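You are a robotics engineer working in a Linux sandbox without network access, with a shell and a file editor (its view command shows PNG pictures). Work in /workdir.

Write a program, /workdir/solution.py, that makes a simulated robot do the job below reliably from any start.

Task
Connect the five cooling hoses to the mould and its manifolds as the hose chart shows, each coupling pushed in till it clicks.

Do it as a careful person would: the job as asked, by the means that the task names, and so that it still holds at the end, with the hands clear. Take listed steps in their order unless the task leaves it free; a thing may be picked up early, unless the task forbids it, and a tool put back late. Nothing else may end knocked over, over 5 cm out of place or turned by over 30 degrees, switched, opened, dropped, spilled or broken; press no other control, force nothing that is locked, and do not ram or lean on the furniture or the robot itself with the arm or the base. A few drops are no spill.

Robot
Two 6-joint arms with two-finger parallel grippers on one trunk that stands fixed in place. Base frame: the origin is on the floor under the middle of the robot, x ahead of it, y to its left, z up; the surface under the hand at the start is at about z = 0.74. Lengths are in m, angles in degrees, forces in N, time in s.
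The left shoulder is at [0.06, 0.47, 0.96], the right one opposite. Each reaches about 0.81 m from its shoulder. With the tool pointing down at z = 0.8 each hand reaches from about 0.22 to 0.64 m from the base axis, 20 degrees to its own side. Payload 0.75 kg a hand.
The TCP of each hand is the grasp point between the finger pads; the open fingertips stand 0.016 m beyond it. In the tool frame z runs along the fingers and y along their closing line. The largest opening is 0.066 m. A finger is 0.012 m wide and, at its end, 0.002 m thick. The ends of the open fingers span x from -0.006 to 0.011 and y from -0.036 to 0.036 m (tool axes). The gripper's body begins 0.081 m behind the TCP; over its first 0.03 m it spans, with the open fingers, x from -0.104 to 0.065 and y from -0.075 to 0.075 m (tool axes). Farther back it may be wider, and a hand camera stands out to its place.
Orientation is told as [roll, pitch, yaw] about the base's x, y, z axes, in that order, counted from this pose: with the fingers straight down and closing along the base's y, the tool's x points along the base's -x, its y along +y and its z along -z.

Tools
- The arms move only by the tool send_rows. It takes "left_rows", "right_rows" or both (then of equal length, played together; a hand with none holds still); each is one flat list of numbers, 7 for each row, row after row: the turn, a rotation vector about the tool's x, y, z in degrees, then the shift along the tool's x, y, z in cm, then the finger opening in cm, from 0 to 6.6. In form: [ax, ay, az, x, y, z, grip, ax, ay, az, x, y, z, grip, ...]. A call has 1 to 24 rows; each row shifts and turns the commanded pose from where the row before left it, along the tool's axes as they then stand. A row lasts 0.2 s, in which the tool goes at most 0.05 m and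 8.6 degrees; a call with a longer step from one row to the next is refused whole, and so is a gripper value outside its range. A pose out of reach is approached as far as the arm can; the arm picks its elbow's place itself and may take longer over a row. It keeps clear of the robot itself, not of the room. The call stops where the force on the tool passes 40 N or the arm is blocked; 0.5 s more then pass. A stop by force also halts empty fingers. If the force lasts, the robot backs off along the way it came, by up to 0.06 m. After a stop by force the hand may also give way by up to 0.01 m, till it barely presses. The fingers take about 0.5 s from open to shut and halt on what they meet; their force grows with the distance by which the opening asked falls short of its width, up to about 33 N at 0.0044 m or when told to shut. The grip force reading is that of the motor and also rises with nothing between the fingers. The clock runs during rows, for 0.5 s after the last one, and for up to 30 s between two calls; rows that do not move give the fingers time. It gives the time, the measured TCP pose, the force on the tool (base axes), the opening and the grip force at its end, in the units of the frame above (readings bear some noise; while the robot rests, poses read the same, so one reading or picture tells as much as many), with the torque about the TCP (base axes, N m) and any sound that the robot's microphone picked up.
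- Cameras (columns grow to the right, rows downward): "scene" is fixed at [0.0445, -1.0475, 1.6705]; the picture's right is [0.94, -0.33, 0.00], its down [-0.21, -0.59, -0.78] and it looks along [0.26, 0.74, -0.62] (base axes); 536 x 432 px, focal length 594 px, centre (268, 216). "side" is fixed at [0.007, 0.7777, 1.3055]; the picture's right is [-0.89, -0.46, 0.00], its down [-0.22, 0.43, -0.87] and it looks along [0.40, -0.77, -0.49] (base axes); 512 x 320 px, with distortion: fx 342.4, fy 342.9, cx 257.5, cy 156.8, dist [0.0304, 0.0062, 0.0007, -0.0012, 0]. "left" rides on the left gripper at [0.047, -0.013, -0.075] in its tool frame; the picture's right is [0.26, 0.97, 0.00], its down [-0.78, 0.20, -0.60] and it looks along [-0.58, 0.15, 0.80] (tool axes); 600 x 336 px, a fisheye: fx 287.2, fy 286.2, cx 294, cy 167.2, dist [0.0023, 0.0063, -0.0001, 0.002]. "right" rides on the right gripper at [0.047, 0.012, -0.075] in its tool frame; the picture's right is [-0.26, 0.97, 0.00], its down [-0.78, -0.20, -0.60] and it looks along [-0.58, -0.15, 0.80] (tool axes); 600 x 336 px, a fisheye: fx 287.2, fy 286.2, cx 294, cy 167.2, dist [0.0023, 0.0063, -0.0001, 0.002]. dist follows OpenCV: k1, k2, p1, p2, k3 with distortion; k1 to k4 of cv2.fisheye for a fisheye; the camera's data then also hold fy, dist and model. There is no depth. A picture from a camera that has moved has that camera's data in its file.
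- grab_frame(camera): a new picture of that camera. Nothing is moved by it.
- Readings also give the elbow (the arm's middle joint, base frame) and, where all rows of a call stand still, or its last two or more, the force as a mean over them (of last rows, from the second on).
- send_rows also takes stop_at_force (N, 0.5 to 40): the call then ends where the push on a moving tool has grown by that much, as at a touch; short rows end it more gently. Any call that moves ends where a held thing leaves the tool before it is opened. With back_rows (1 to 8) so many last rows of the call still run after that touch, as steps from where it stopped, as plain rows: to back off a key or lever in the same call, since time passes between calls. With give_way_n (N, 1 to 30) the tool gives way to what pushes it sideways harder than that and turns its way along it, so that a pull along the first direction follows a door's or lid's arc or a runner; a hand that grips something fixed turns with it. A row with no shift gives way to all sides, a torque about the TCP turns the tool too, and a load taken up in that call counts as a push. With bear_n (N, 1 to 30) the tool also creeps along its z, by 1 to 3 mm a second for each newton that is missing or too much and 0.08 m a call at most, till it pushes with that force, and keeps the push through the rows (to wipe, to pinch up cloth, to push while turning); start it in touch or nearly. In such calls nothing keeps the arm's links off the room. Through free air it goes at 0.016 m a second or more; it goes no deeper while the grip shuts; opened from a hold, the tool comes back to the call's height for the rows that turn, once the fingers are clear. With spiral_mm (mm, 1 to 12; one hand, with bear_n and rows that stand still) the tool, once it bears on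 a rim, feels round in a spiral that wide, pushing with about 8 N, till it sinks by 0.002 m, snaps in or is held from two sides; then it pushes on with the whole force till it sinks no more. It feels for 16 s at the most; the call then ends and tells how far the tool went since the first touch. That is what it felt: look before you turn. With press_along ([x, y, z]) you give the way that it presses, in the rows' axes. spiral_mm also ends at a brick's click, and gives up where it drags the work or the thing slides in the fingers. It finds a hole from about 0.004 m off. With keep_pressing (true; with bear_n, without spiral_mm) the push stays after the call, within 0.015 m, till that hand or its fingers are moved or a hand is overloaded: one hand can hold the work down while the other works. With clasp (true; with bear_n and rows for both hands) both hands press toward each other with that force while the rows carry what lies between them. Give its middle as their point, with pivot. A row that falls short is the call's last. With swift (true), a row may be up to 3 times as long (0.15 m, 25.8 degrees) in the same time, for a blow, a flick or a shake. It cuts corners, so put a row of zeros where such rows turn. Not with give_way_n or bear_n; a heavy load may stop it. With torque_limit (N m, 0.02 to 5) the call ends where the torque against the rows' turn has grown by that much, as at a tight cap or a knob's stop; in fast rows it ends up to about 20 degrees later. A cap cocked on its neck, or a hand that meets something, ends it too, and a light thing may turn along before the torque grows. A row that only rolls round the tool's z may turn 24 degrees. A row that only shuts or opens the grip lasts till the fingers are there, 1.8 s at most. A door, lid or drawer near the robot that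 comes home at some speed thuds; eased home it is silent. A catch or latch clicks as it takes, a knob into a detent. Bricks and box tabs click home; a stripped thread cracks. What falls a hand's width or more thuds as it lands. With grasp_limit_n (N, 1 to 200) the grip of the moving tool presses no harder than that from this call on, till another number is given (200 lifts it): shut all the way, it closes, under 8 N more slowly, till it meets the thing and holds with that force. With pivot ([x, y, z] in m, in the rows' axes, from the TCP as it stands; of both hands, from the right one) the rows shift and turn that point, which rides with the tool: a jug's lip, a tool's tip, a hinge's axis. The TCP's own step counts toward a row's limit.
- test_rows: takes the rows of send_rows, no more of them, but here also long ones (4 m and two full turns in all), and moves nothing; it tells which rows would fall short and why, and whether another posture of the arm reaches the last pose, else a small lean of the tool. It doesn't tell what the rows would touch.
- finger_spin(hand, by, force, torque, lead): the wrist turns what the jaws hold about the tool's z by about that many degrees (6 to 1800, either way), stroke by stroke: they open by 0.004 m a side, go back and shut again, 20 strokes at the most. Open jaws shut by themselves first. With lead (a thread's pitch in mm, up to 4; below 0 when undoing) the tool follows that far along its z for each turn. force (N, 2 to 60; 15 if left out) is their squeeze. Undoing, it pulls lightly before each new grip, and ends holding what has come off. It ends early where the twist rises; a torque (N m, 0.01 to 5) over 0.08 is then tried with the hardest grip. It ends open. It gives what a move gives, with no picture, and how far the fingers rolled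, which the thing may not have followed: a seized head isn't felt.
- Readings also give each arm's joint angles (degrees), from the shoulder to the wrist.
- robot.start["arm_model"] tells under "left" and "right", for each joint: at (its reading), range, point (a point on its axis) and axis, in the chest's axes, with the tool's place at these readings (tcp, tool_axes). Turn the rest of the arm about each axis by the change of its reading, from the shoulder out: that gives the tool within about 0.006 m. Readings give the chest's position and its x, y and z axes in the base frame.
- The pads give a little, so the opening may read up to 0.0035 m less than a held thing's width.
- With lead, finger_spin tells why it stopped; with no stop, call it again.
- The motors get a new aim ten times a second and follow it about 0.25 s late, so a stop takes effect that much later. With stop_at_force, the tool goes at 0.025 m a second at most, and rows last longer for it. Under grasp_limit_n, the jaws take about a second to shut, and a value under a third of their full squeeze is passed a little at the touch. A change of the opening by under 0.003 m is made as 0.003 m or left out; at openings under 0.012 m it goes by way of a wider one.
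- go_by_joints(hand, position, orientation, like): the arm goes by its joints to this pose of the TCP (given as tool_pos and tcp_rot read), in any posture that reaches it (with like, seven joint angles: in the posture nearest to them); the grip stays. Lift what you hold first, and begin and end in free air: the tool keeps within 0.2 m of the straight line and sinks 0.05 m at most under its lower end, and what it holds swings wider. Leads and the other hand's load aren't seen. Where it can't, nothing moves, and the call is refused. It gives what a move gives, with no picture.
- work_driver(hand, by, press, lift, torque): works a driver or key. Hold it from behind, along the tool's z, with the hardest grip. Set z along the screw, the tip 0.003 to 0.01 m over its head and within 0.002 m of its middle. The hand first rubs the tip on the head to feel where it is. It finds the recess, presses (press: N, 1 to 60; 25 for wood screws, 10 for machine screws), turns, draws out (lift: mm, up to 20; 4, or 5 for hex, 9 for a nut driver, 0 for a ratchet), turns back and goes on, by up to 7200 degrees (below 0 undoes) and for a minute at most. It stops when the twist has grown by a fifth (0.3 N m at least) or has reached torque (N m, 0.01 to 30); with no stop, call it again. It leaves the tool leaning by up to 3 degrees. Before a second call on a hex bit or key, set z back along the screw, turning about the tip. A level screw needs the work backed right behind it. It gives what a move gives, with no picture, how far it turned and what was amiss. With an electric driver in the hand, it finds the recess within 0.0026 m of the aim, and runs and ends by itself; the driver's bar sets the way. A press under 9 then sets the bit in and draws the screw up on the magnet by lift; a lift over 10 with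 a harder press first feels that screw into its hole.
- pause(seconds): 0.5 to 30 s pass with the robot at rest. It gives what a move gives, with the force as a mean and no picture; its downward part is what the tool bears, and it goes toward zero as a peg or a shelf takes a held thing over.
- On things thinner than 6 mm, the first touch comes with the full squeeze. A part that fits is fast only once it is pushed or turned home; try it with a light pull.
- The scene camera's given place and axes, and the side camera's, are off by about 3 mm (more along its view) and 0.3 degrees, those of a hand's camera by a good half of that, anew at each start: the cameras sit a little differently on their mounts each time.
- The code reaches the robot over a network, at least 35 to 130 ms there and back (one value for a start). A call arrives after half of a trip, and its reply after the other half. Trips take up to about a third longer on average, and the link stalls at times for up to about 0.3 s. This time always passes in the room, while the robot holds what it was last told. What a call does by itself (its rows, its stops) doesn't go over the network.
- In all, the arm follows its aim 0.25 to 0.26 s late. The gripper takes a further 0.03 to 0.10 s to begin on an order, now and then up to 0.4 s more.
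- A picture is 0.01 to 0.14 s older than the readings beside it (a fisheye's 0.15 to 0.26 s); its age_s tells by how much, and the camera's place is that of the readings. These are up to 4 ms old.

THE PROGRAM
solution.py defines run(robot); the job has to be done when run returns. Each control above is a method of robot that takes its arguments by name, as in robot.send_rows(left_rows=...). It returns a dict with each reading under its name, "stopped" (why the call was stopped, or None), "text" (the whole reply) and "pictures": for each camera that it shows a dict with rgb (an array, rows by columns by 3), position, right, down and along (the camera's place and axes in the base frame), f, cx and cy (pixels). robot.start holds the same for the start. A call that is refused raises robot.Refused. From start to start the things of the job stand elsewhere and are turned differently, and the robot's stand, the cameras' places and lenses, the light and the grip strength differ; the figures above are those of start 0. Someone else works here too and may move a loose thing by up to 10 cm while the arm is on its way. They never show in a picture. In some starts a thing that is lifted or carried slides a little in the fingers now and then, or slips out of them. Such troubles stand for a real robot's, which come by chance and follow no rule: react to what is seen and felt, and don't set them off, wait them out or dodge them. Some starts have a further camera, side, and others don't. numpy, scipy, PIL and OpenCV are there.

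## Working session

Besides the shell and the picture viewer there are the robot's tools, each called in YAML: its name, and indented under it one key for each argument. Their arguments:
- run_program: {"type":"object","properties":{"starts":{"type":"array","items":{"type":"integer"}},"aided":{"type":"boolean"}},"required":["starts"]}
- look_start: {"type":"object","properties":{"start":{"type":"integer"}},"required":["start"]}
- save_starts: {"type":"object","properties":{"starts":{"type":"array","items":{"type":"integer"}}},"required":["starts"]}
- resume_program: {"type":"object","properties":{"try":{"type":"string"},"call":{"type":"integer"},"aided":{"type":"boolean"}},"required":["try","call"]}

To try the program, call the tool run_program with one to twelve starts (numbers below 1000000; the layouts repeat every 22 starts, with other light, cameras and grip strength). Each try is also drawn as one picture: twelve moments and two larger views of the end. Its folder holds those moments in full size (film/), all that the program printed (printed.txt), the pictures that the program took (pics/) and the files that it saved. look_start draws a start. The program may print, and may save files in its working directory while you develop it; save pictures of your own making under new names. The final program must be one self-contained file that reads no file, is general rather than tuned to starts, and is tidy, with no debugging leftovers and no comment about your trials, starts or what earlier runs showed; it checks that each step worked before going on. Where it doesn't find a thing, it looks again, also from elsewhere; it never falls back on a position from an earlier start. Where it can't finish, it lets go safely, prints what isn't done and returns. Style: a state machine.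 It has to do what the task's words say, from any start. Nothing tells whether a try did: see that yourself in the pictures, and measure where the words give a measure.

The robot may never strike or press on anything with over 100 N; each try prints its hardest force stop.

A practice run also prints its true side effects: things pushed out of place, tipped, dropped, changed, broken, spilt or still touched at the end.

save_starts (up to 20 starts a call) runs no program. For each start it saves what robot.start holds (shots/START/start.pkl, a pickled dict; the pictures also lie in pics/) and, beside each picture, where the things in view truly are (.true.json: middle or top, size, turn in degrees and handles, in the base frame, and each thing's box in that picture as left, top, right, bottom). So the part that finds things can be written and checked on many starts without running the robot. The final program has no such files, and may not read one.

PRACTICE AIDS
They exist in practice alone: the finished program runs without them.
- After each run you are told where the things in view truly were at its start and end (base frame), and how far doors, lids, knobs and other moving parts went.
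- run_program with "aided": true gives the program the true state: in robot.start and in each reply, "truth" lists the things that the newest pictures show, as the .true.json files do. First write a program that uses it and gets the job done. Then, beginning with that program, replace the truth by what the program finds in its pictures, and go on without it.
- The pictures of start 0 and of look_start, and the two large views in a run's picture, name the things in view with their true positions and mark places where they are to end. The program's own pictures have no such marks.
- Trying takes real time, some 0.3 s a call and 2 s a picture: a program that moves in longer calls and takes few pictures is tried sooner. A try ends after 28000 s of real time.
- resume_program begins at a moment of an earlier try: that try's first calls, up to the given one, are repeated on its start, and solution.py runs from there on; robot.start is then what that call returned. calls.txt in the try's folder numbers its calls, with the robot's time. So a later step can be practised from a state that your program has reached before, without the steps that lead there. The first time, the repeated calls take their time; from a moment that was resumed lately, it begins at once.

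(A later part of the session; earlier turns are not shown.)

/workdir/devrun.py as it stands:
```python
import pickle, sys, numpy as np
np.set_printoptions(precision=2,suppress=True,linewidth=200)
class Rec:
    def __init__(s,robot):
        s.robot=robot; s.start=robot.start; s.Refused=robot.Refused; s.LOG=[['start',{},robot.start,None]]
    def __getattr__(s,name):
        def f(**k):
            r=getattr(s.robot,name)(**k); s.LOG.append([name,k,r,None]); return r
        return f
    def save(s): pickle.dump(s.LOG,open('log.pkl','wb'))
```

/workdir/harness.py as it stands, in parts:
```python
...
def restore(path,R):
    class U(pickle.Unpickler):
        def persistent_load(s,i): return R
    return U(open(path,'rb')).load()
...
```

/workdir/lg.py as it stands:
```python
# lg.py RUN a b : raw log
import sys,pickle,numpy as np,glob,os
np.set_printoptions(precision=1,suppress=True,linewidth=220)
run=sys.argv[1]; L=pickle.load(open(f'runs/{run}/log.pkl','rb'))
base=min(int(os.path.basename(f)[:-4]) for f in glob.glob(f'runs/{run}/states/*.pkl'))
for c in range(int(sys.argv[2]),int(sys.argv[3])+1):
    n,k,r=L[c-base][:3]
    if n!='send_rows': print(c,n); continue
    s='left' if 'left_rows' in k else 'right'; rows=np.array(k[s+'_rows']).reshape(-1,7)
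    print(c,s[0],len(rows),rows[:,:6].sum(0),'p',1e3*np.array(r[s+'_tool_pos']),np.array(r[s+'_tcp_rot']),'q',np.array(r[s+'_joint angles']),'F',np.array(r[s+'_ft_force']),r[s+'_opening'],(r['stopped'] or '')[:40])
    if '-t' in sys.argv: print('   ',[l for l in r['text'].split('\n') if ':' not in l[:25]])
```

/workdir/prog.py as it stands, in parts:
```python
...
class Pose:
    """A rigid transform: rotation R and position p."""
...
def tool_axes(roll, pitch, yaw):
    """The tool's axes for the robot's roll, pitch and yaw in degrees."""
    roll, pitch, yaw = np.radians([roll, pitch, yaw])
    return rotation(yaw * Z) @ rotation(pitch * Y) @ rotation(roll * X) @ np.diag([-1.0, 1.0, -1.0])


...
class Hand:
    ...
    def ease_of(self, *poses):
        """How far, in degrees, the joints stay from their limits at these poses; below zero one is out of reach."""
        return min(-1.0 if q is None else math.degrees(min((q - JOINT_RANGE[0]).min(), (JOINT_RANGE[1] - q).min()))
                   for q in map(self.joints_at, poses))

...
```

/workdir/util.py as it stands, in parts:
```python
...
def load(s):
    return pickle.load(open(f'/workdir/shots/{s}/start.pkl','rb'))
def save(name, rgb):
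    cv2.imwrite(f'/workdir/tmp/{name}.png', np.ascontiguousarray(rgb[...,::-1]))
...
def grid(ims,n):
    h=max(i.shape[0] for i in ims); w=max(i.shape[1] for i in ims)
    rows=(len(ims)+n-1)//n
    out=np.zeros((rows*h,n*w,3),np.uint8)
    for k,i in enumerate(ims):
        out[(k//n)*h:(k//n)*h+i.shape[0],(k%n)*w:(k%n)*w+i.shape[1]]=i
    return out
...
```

```bash
cd /workdir && for r in runs/019*; do grep "taken\|held\|shut\|-- push\|] move" $r/notes.txt | awk -v r=${r:9} '/move/{m=$3" "$4} /shut/{s=$0} /taken/{t=$0;p=0} /push/{p++} /SLID/{print r, m, "push"p, s, "|", t, "|", $0}' | sed 's/  */ /g'; done; python3 lg.py 019_start51 476 481 | cut -c1-220;  python3 lg.py 019_start58 519 527 | cut -c1-220; nt(){ awk -F'[][]' -v a=$2 -v b=$3 '$2>=a && $2<=b' runs/$1/notes.txt | cut -c1-170 | grep -v "   \(blue\|black\|red\) \|-- \(choose\|carry\)"; echo; }; nt 019_start58 526 585
```

```text
start47 left red push0 [533] shut 0.0145 [ 1.3 -1.2 0.9] | [533] taken [-2. 0. 14.] [-0.903 0. 0.43 ] | [535] held [-0.7 0.2 11. ] [-0.851 0.001 0.525] 26.7 SLID
start48 right red push1 [366] shut 0.0144 [0.1 1.1 1.7] | [366] taken [-1.1 -0. 14.3] [-0.915 0. 0.403] | [394] held [-1.5 -0.2 13.4] [-0.942 -0. 0.337] 25.0 SLID
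start50 right red push0 [637] shut 0.0148 [ 0.7 -4.7 3.9] | [637] taken [ 6.3 0. 13.9] [-0.988 0. 0.157] | [639] held [ 7.4 0. 13.9] [-0.992 -0.004 -0.124] 31.2 SLID
start51 right red push0 [466] shut 0.0145 [-2.6 1.5 1.2] | [466] taken [-3.4 -0. 13.7] [-0.96 -0. 0.279] | [468] held [-6.1 -0.1 13.6] [-0.967 0.001 0.256] 22.3 SLID
start51 right red push1 [466] shut 0.0145 [-2.6 1.5 1.2] | [466] taken [-3.4 -0. 13.7] [-0.96 -0. 0.279] | [484] held [-6.8 -0.3 12.2] [-0.996 0.007 0.084] 23.6 SLID
start52 left blue push0 [210] shut 0.0144 [ 0.9 -2.2 0.2] | [210] taken [-1.5 0. 12.1] [-0.96 -0. 0.279] | [212] held [-4.1 0. 15. ] [-0.987 -0.002 0.164] 26.3 SLID
start56 left blue push0 [151] shut 0.0146 [ 2.5 -2.1 1.8] | [151] taken [ 0.6 0. 13.7] [-0.904 -0. 0.427] | [153] held [ 0.9 -0. 10.2] [-0.87 -0.001 0.493] 24.4 SLID
start56 right red push1 [512] shut 0.0146 [1.6 2.4 0.2] | [512] taken [-0.1 -0. 11.8] [-0.958 0. 0.288] | [539] held [-0.2 -0.1 11.6] [-0.973 0.007 0.231] 22.5 SLID
start58 left blue push0 [258] shut 0.0143 [-3.2 -6.7 0. ] | [258] taken [-4.3 0. 11.7] [-0.99 0. 0.143] | [260] held [-7.5 0.1 13.3] [-0.994 0.001 0.113] 24.6 SLID
start58 right red push0 [499] shut 0.0147 [0.5 1. 1.1] | [499] taken [-4.8 -0. 15.4] [-0.91 -0. 0.414] | [501] held [-6.4 -0.1 14.7] [-0.885 -0.005 0.466] 25.4 SLID
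start58 left red push1 [544] shut 0.0147 [0.1 0.4 0.7] | [544] taken [-1.8 -0. 14.1] [-0.873 -0. 0.488] | [557] held [-2.5 0.1 14.4] [-0.924 -0.002 0.382] 28.0 SLID
start59 right black push0 [615] shut 0.0146 [-1.5 3.7 3.1] | [615] taken [-6. -0. 19.4] [-0.848 -0. 0.529] | [617] held [-5.9 -0.1 17.6] [-0.8 0.003 0.6 ] 22.6 SLID
start60 right red push2 [320] shut 0.0144 [0.8 0.6 0.6] | [320] taken [-1.3 -0. 13.3] [-0.909 0. 0.417] | [377] held [-1.8 -0.3 13.4] [-0.937 0.015 0.348] 21.8 SLID
start62 left red push0 [497] shut 0.0146 [ 4.4 -4.9 5.8] | [497] taken [ 2.1 0. 17.3] [-0.899 -0. 0.437] | [499] held [ 1.6 0.1 17.1] [-0.954 -0.002 0.299] 30.1 SLID
start62 left red push1 [497] shut 0.0146 [ 4.4 -4.9 5.8] | [497] taken [ 2.1 0. 17.3] [-0.899 -0. 0.437] | [527] held [13.4 0.1 18.6] [-0.98 -0.002 0.197] 30.8 SLID
start62 left red push1 [563] shut 0.0144 [ 0.9 -1.2 2.9] | [563] taken [ 2.2 0. 13.4] [-0.988 0. 0.151] | [580] held [ 1.2 0. 13. ] [-0.998 -0.002 -0.065] 26.9 SLID
start62 left red push0 [602] shut 0.0144 [ 2.5 -1.3 0.9] | [602] taken [-0.6 0. 13.3] [-0.904 -0. 0.428] | [604] held [-1.7 0.1 11.9] [-0.964 -0.005 0.265] 28.7 SLID
start63 left blue push0 [465] shut 0.0144 [-5.3 -6.8 0.2] | [465] taken [-2.4 0. 11.6] [-0.988 0. 0.151] | [467] held [-5.8 0. 12.4] [-0.992 -0.004 0.124] 22.2 SLID
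476 r 2 [ 0.   0.   0.  -0.3  0.   0.1] p [486.4 -11.  803.4] [  7.2 -15.5  -1.3] q [49.4 56.8  0.  48.6 -8.4 59.3 53. ] F [-13.  -14.5   1.4] 0.0145 
477 r 2 [ 0.   0.   0.  -0.2 -0.   0.1] p [488.2 -11.9 802.8] [  7.2 -15.5  -1.3] q [49.2 57.1  0.  48.2 -8.3 59.5 52.8] F [-13.  -14.6   1.4] 0.0145 
478 r 2 [ 0.   0.   0.  -0.2  0.   0.1] p [490.1 -10.1 801.1] [  7.2 -15.5  -1.3] q [49.2 58.1  0.  46.6 -8.2 60.2 52.6] F [-12.1 -15.    1.2] 0.0145 
479 r 3 [-0.5 -2.8  1.8 -1.6 -1.1 -0.1] p [491.2 -10.4 794.6] [  7.8 -17.   -1.7] q [49.4 57.5  0.  49.3 -9.6 56.7 53.9] F [10.  17.5 -1.8] 0.0145 
480 r 3 [-0.9 -0.3 -0.7  0.4  0.9 -0.2] p [492.   -9.6 795.1] [  8.2 -17.2  -2.6] q [49.4 57.5  0.  49.3 -9.9 56.3 55. ] F [ 6.5  9.3 -0.7] 0.0145 
481 r 3 [ 0.3  1.1 -0.9  1.1  0.3  0.2] p [491.6  -9.6 794.2] [  8.2 -17.2  -2.1] q [49.4 57.5  0.  49.5 -9.7 56.1 54.4] F [10.4 12.5  0.4] 0.0145 
519 r 3 [-0.5 -0.2  0.  -0.1  0.2 -0.1] p [495.4  28.3 799.4] [ 19.1 -27.7 -10.1] q [ 53.1  56.5   0.   54.9 -22.   40.4  71.6] F [-19.2  -5.6   5.4] 0.0143 
520 r 3 [-0.5 -0.2  0.  -0.1  0.2 -0.1] p [495.7  28.6 799.2] [ 19.5 -27.5 -10.4] q [ 53.   56.5   0.   55.  -21.8  40.2  71.8] F [-15.4  -0.1   3.8] 0.0143 
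521 r 3 [-0.6 -0.3  0.  -0.2  0.3 -0.1] p [496.1  29.2 798.7] [ 19.8 -27.5 -10.6] q [ 53.   56.5   0.   55.1 -21.8  39.8  71.9] F [-21.3  -9.7   4.9] 0.0147 
522 r 3 [ 2.6  1.8 -1.4  1.7  0.   0.2] p [497.4  28.4 798.6] [ 17.7 -27.8  -8.8] q [ 53.   57.3   0.   53.1 -21.6  42.1  69.9] F [-17.4 -10.3   3.1] 0.0143 
523 r 3 [-2.7  1.2 -2.9  3.5  3.4 -1.7] p [497.3  28.7 798.8] [ 17.7 -27.9  -9.3] q [ 53.1  57.5   0.   52.9 -22.1  42.4  70.8] F [ 4.1  5.7 -1.8] 0.0143 
524 r 7 [-0.4  0.1  0.3  2.4  0.3 -2. ] p [493.1  26.8 802.2] [ 18.3 -28.5  -9.2] q [ 53.4  55.6   0.   56.2 -23.3  40.4  72. ] F [-10.4 -14.1   1.2] 0.0147 stopped in row 4 (right hand): the force
525 r 12 [14.7  0.2 -7.6 10.   0.5 -3.1] p [482.1  29.5 809. ] [ 19.7 -29.6  -9.6] q [ 54.5  53.1   0.   60.3 -26.2  37.8  75.6] F [ -8.  -10.3   3.2] 0.0 stopped in row 3 (right hand): the force
526 r 3 [0. 0. 0. 0. 0. 0.] p [477.5  38.7 812.8] [ 20.8 -30.   -9.3] q [ 55.3  53.2   0.   59.9 -26.5  37.1  75.9] F [ 0.5  2.8 -0.1] 0.0276 
527 r 7 [-0.1 -0.1  0.  -1.8  1.7 -5.1] p [479.   24.2 848. ] [ 18.8 -29.3  -9.6] q [ 54.6  48.7   0.   60.9 -24.2  42.3  73.2] F [11.2 14.1 -4.8] 0.028 
[527] -- survey
[536] loose 
[536]   seat 4 0.59 5.1 66
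[536] move left red [-32.  -22.5  50. ] 4 {'lean': 31, 'roll': 0, 'place': -0.006, 'opening': 0.034} roll 0 cost 0.92 None
[536] -- pick
[538]   seen [ 0.9 -2.1 -0.6] 32 0.60 0.75 0
[540]   seen [ 0.3  0.1 -0.2] 34 0.59 0.74 0
[541]   down [-2.5  5.2  8. ] [-9.2 12.5  3.5]
[542]   down [-1.5  3.3  3.5] [-9.  13.9  2.1]
[543]   down [0.5 0.9 0.5] [-10.3  15.2   1.8]
[544]   shut 0.0147 [0.1 0.4 0.7]
[544]   taken [-1.8 -0.  14.1] [-0.873 -0.     0.488]
[544] -- push
[545]   press 4/0.0 [ 6.9 -0.5 -3.4] [  1.2 -10.5   7.3]   b0.0 [ 0.3 -0.1]
[546]   press 8/0.0 [ 6.9 -0.4 -3.4] [-10.   -1.    3.5]   b0.0 [ 0.1 -0.1]
[547]   press 12/0.0 [ 7.  -0.3 -3.4] [-16.3   1.8   4. ]   b0.0 [ 0.1 -0.1]
[548]   press 16/2.4 [ 7.1 -0.1 -3.3] [-27.7  16.2   3.2]   b0.0 [ 0.1 -0.2]
[549]   press 16/2.4 [ 7.3 -0.1 -3.3] [-22.2   7.1   3.6]   b0.4 [ 0.1 -0.1]
[550]   press 17/2.4 [ 7.5 -0.4 -3.4] [-21.8   4.2   6.5]   b0.8 [ 0. -0.]
[551]   press 17/2.4 [ 8.7 -0.5 -3.9] [-18.6  -1.5   8. ]   b1.2 [0.1 0.1]
[552]   press 18/2.4 [ 8.8 -0.5 -4. ] [-19.4   0.8   6.4]   b1.6 [0.1 0.1]
[553]   press 8/0.0 [ 8.5 -0.4 -3.8] [-18.2  10.4   2.3]   b0.0 [ 0.  -0.1]
[554]   press 0/0.0 [ 8.6 -0.6 -3.7] [  7.2 -11.6   4.5]   b0.0 [-0.2  0.5]
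[556] -- aim
[557]   held [-2.5  0.1 14.4] [-0.924 -0.002  0.382] 28.0 SLID
[558]   tip [-22.4  -2.    6. ] [ 1.    -0.003  0.008]
[559]   tip [-15.7  -0.7   2.5]
[560]   held [-2.6  0.1 14.3] [-0.926 -0.01   0.377] 25.0 
[561]   tip [-9.2  0.   1.3]
[562]   tip [-6.2 -0.1  0.4]
[563]   held [-2.4  0.  14.2] [-0.929 -0.012  0.37 ] 24.9 
[564]   tip [-3.7 -0.1  0.3]
[565]   tip [-1.6 -1.   1.1]
[566]   tip [ 1.  -1.4  0.7]
[566] -- push
[567]   press 4/0.0 [3.4 1.  0.3] [-13.5  13.1   0.7]   b0.0 [ 0.4 -0.5]
[568]   press 8/0.0 [5.2 0.4 0.4] [-4.4 -4.1  0.5]   b0.0 [ 0.4 -0.4]
[569]   press 12/0.0 [8.9 0.5 0.4] [-15.2   3.8  -0.8]   b0.0 [-0.6 -0.2]
[570]   press 16/1.6 [10.6  0.3  0.2] [-22.3  10.5   0.1]   b0.0 [-0.2 -0.1]
[571]   press 18/3.6 [10.9  0.3  0.2] [-17.3   2.4   1.2]   b0.0 [ 0.2 -0.3]
[572]   press 20/5.5 [11.3  0.3  0.2] [-30.1  17.    0.6]   b0.0 [ 0.5 -0.3]
[573]   press 20/5.5 [16.1  0.1 -0.2] [-18.5   3.2   0.6] snap  b0.4 [0.5 0.4]
[574]   press 10/0.0 [15.9  0.1 -0.1] [-16.2   5.1  -1.3]   b0.0 [-0.3 -0. ]
[575]   press 0/0.0 [15.8 -0.1 -0.1] [-6.4  8.1 -2. ]   b0.0 [-0.3 -0.1]
[576]   press -6/-0.0 [15.7 -0.2 -0.1] [ 5.6  2.2 -5.2]   b0.0 [ 0.2 -0.1]
[577]   press 0/0.0 [15.9 -0.1 -0.2] [  9.  -12.5   1.5]   b0.0 [0.2 0.1]
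[577] -- let_go
[579] -- survey
[579] -- inspect
```

```bash
cd /workdir && nt(){ awk -F'[][]' -v a=$2 -v b=$3 '$2>=a && $2<=b' runs/$1/notes.txt | cut -c1-170 | grep -v "   \(blue\|black\|red\) \|-- \(choose\|carry\)"; echo; }; nt 019_start63 456 465; python3 lg.py 019_start63 459 465 | cut -c1-200; nt 019_start58 249 258;  python3 lg.py 019_start58 252 258 | cut -c1-200; python3 - <<'E'
import re,glob,numpy as np
A=[]
for f in glob.glob('runs/019*/notes.txt'):
    d=[]
    for l in open(f):
        nums=lambda s:[float(x) for x in re.findall(r'-?\d+\.?\d*',s)]
        if '] move' in l: d=[]
        if '  down' in l: d.append(nums(l.split('[')[2]))
        if '  shut' in l and len(d)==3: A.append(sum(d,[])+nums(l.split('[')[2]))
A=np.array(A); np.set_printoptions(precision=1,suppress=True,linewidth=200); print(len(A),A.mean(0),A.std(0),np.abs(A).max(0),sep='\n')
E
```

```text
[457] loose blu(-140,325,9|-37|0.87) blu(-68,419,9|-36|0.80)
[457] plan 1.26 blu(-140,325)>1 blu(-68,419)>A
[457] move left blue [-140.3  324.9    8. ] 1 {'lean': 9, 'roll': 0, 'place': -0.006, 'opening': 0.034} roll 0 cost 0.46 None
[457] -- pick
[459]   seen [ 1.3 -0.7 -0.1] 40 0.68 1.00 82
[461]   seen [ 0.1 -0.  -0.3] 37 0.58 1.00 38
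[462]   down [-1.3 -0.4 13.4] [ 2.5 -0.7  3.6]
[463]   down [-2.8 -0.6  3.6] [-0.3  0.   4.2]
[464]   down [-3.6 -0.5  0.2] [-7.3  0.9 11.2]
[465]   shut 0.0144 [-5.3 -6.8  0.2]
[465]   taken [-2.4  0.  11.6] [-0.988  0.     0.151]

459 grab_frame
460 l 6 [-0.1 -0.4  0.8  0.4  0.   3.6] p [393.6 381.1 780.7] [ -0.4 -10.  -37.7] q [ 12.2  17.8   0.  128.6  10.9  25.2 -35.1] F [ 1.8 -0.7  3.5] 0.0334 
461 grab_frame
462 l 3 [ 0.   0.   0.   0.1 -0.1  1.1] p [392.4 379.5 771.4] [ -0.2 -10.2 -38. ] q [ 12.6  19.2   0.  129.2  11.7  22.9 -35.9] F [ 2.5 -0.7  3.6] 0.0334 
463 l 2 [0.  0.  0.  0.1 0.1 0.9] p [391.2 379.5 761.6] [ -0.3 -10.  -38.2] q [ 12.6  21.    0.  129.2  12.7  21.4 -37.1] F [-0.3  0.   4.2] 0.0334 
464 l 2 [ 0.   0.   0.  -0.1  0.1  0.4] p [390.5 379.7 758.2] [ -0.4  -9.8 -38.4] q [ 12.6  21.6   0.  129.2  13.   21.1 -37.7] F [-7.3  0.9 11.2] 0.0336 
465 l 3 [0. 0. 0. 0. 0. 0.] p [388.8 373.4 758.2] [ -0.5 -10.  -38.8] q [ 13.6  21.6   0.  129.3  13.3  20.8 -37.4] F [-6.2 -0.8 11.1] 0.0144 
[251]   seen [ 2.2 -0.  -0.2] 37 0.63 0.99 0
[253]   seen [-0.1 -0.1  0.6] 38 0.59 1.00 0
[254]   down [-1.2  2.6 10. ] [ 0.5 -1.7  3.1]
[255]   down [-2.7  0.7  3.6] [-3.2  1.7  4.4]
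[256]   down [-3.3  0.5 -0.1] [-13.8   2.9  11.5]
[258]   shut 0.0143 [-3.2 -6.7  0. ]
[258]   taken [-4.3  0.  11.7] [-0.99   0.     0.143]

252 l 6 [ 0.9 -0.2  0.7  0.3 -0.6  3.6] p [462.  399.  781.7] [  1.5  -9.8 -12.8] q [ 10.6  24.8   0.  114.9  -2.3  30.4  -0.3] F [ 1.7 -0.2  4. ] 0.0339 
253 grab_frame
254 l 3 [ 0.   0.   0.   0.1 -0.1  1.2] p [461.6 399.1 767.8] [  1.5  -9.7 -12.9] q [ 10.6  26.9   0.  114.9  -2.3  28.5  -0.4] F [ 0.5 -1.7  3.1] 0.0339 
255 l 2 [ 0.   0.   0.  -0.  -0.1  0.6] p [460.2 397.2 761.4] [  1.4  -9.4 -12.8] q [ 10.8  27.9   0.  114.9  -2.3  27.8   0.1] F [-3.2  1.7  4.4] 0.0339 
256 l 2 [ 0.   0.   0.  -0.1 -0.   0.4] p [459.7 397.  757.7] [  1.3  -9.1 -12.9] q [ 10.8  28.4   0.  114.9  -2.1  27.6  -0.2] F [-13.8   2.9  11.5] 0.0339 
257 l 3 [0. 0. 0. 0. 0. 0.] p [459.3 389.8 757.7] [  1.1  -9.2 -13.4] q [ 11.8  28.5   0.  114.7  -1.9  27.7   0. ] F [2.  0.2 3.1] 0.0147 stopped in row 1 (left hand): the force 
258 l 3 [0. 0. 0. 0. 0. 0.] p [459.7 389.7 757.8] [  1.2  -9.3 -13.6] q [ 11.8  28.5   0.  114.7  -2.   27.5   0.1] F [ 3.1 -0.4  0.5] 0.0143 
146
[-1.4  0.5 11.4 -1.   0.4  3.7 -0.5  0.2  0.9 -0.  -0.   0.8]
[1.5 2.6 1.4 1.5 2.2 1.4 1.4 1.7 1.2 1.6 1.9 1.1]
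[ 6.1  6.7 15.4  5.3  6.   9.5  4.   5.   6.6  5.3  6.8  5.8]
```

```bash
cd /workdir && python3 - <<'E'
import harness,glob,os,pickle
from prog import *
from util import *
for run in ('019_start62','019_start51','019_start47'):
    job,_=harness.restore(f'runs/{run}/states/'+sorted(os.listdir(f'runs/{run}/states'),key=lambda s:int(s[:-4]))[-3],None)
    for x,z,p in ((-0.11,0.13,0),(-0.13,0.13,0),(-0.12,0.13,-5),(-0.12,0.115,-5)):
        print(run,x,z,p,[[round(h.ease_of(Pose(tool_axes(0,p,0),[x,y,z]))) for h in job.hands] for y in (-0.2385,-0.09,0,0.09,0.2385)])
L=pickle.load(open('runs/019_start62/log.pkl','rb'))
save('a',grid([list(L[c][2]['pictures'].values())[0]['rgb'] for c in range(652,661) if L[c][0]=='grab_frame'],2))
E
grep -h seat runs/019*/notes.txt | awk '$4>0.56{print $5}' | sort -n | awk '{a[NR]=$1} END{print NR,a[1],a[2],a[int(NR/10)],a[int(NR/2)],a[NR]}'; for r in runs/019*; do grep seat $r/notes.txt | tail -10 | awk '{printf "%s:%s/%s ",$3,$4,$5} END{print ""}'; done
```

```text
019_start62 -0.11 0.13 0 [[-1, 35], [11, -1], [30, -1], [41, -1], [44, -1]]
019_start62 -0.13 0.13 0 [[-1, 37], [15, 6], [32, -1], [43, -1], [42, -1]]
019_start62 -0.12 0.13 -5 [[-1, 38], [17, 10], [33, -1], [44, -1], [37, -1]]
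019_start62 -0.12 0.115 -5 [[-1, 37], [16, 10], [32, -1], [42, -1], [34, -1]]
019_start51 -0.11 0.13 0 [[-1, 34], [11, -1], [30, -1], [41, -1], [43, -1]]
019_start51 -0.13 0.13 0 [[-1, 37], [16, 4], [32, -1], [43, -1], [41, -1]]
019_start51 -0.12 0.13 -5 [[-1, 38], [17, 8], [33, -1], [44, -1], [36, -1]]
019_start51 -0.12 0.115 -5 [[-1, 36], [16, 9], [32, -1], [42, -1], [33, -1]]
019_start47 -0.11 0.13 0 [[-1, 40], [-1, 18], [21, -1], [35, -1], [45, -1]]
019_start47 -0.13 0.13 0 [[-1, 43], [-1, 21], [24, -1], [37, -1], [43, -1]]
019_start47 -0.12 0.13 -5 [[-1, 43], [-1, 23], [25, -1], [38, -1], [38, -1]]
019_start47 -0.12 0.115 -5 [[-1, 42], [-1, 22], [24, -1], [37, -1], [36, -1]]
231 5.1 11.9 13.4 14.7 16.0
A:0.76/14.7 B:0.76/14.7 1:0.79/14.8 2:0.75/14.7 3:0.78/14.1 4:0.84/15.5 5:0.72/14.1 6:0.80/14.6 C:0.75/14.6 D:0.75/14.9 
A:0.78/15.1 B:0.77/15.1 1:0.80/14.9 2:0.75/14.4 3:0.79/15.1 4:0.76/14.3 5:0.71/14.8 6:0.80/15.2 C:0.77/14.8 D:0.78/14.7 
A:0.78/15.3 B:0.76/15.0 1:0.80/15.1 2:0.73/13.7 3:0.80/14.9 4:0.78/14.9 5:0.72/14.4 6:0.80/14.5 C:0.76/14.8 D:0.75/14.9 
A:0.79/15.1 B:0.77/14.7 1:0.79/14.9 2:0.74/14.4 3:0.76/14.6 4:0.80/14.3 5:0.71/14.5 6:0.76/14.6 C:0.76/14.9 D:0.75/15.2 
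A:0.76/15.4 B:0.77/14.9 1:0.78/15.1 2:0.73/14.7 3:0.75/13.6 4:0.79/14.4 5:0.71/13.8 6:0.75/14.9 C:0.73/14.6 D:0.77/16.0 
A:0.76/14.4 B:0.77/15.1 1:0.79/15.2 2:0.74/14.6 3:0.79/14.7 4:0.76/14.2 5:0.72/14.3 6:0.78/14.3 C:0.74/14.5 D:0.77/14.9 
A:0.76/15.6 B:0.76/15.2 1:0.80/15.4 2:0.75/14.4 3:0.76/14.9 4:0.80/15.0 5:0.72/14.2 6:0.79/14.5 C:0.77/15.8 D:0.76/14.6 
A:0.77/14.5 B:0.78/15.0 1:0.78/15.0 2:0.73/14.0 3:0.77/15.1 4:0.76/14.6 5:0.71/13.6 6:0.75/13.2 C:0.73/14.7 D:0.75/15.0 
A:0.76/15.0 B:0.75/14.7 1:0.77/14.3 2:0.77/14.9 3:0.72/14.3 4:0.81/14.9 5:0.71/14.6 6:0.77/14.4 C:0.73/14.6 D:0.77/15.4 
A:0.76/15.5 B:0.76/15.3 1:0.78/15.1 2:0.74/14.6 3:0.78/14.7 4:0.76/14.6 5:0.72/14.9 6:0.78/14.3 C:0.77/15.1 D:0.76/15.4 
1:0.80/15.0 2:0.74/14.3 3:0.78/14.7 4:0.78/14.7 5:0.50/4.1 6:0.50/2.0 C:0.76/14.7 D:0.77/14.7 5:0.68/12.7 6:0.71/13.2 
A:0.79/14.7 B:0.78/15.1 1:0.80/15.4 2:0.75/14.8 3:0.79/15.1 4:0.79/15.3 5:0.72/14.6 6:0.78/14.9 C:0.71/14.0 D:0.76/15.3 
```

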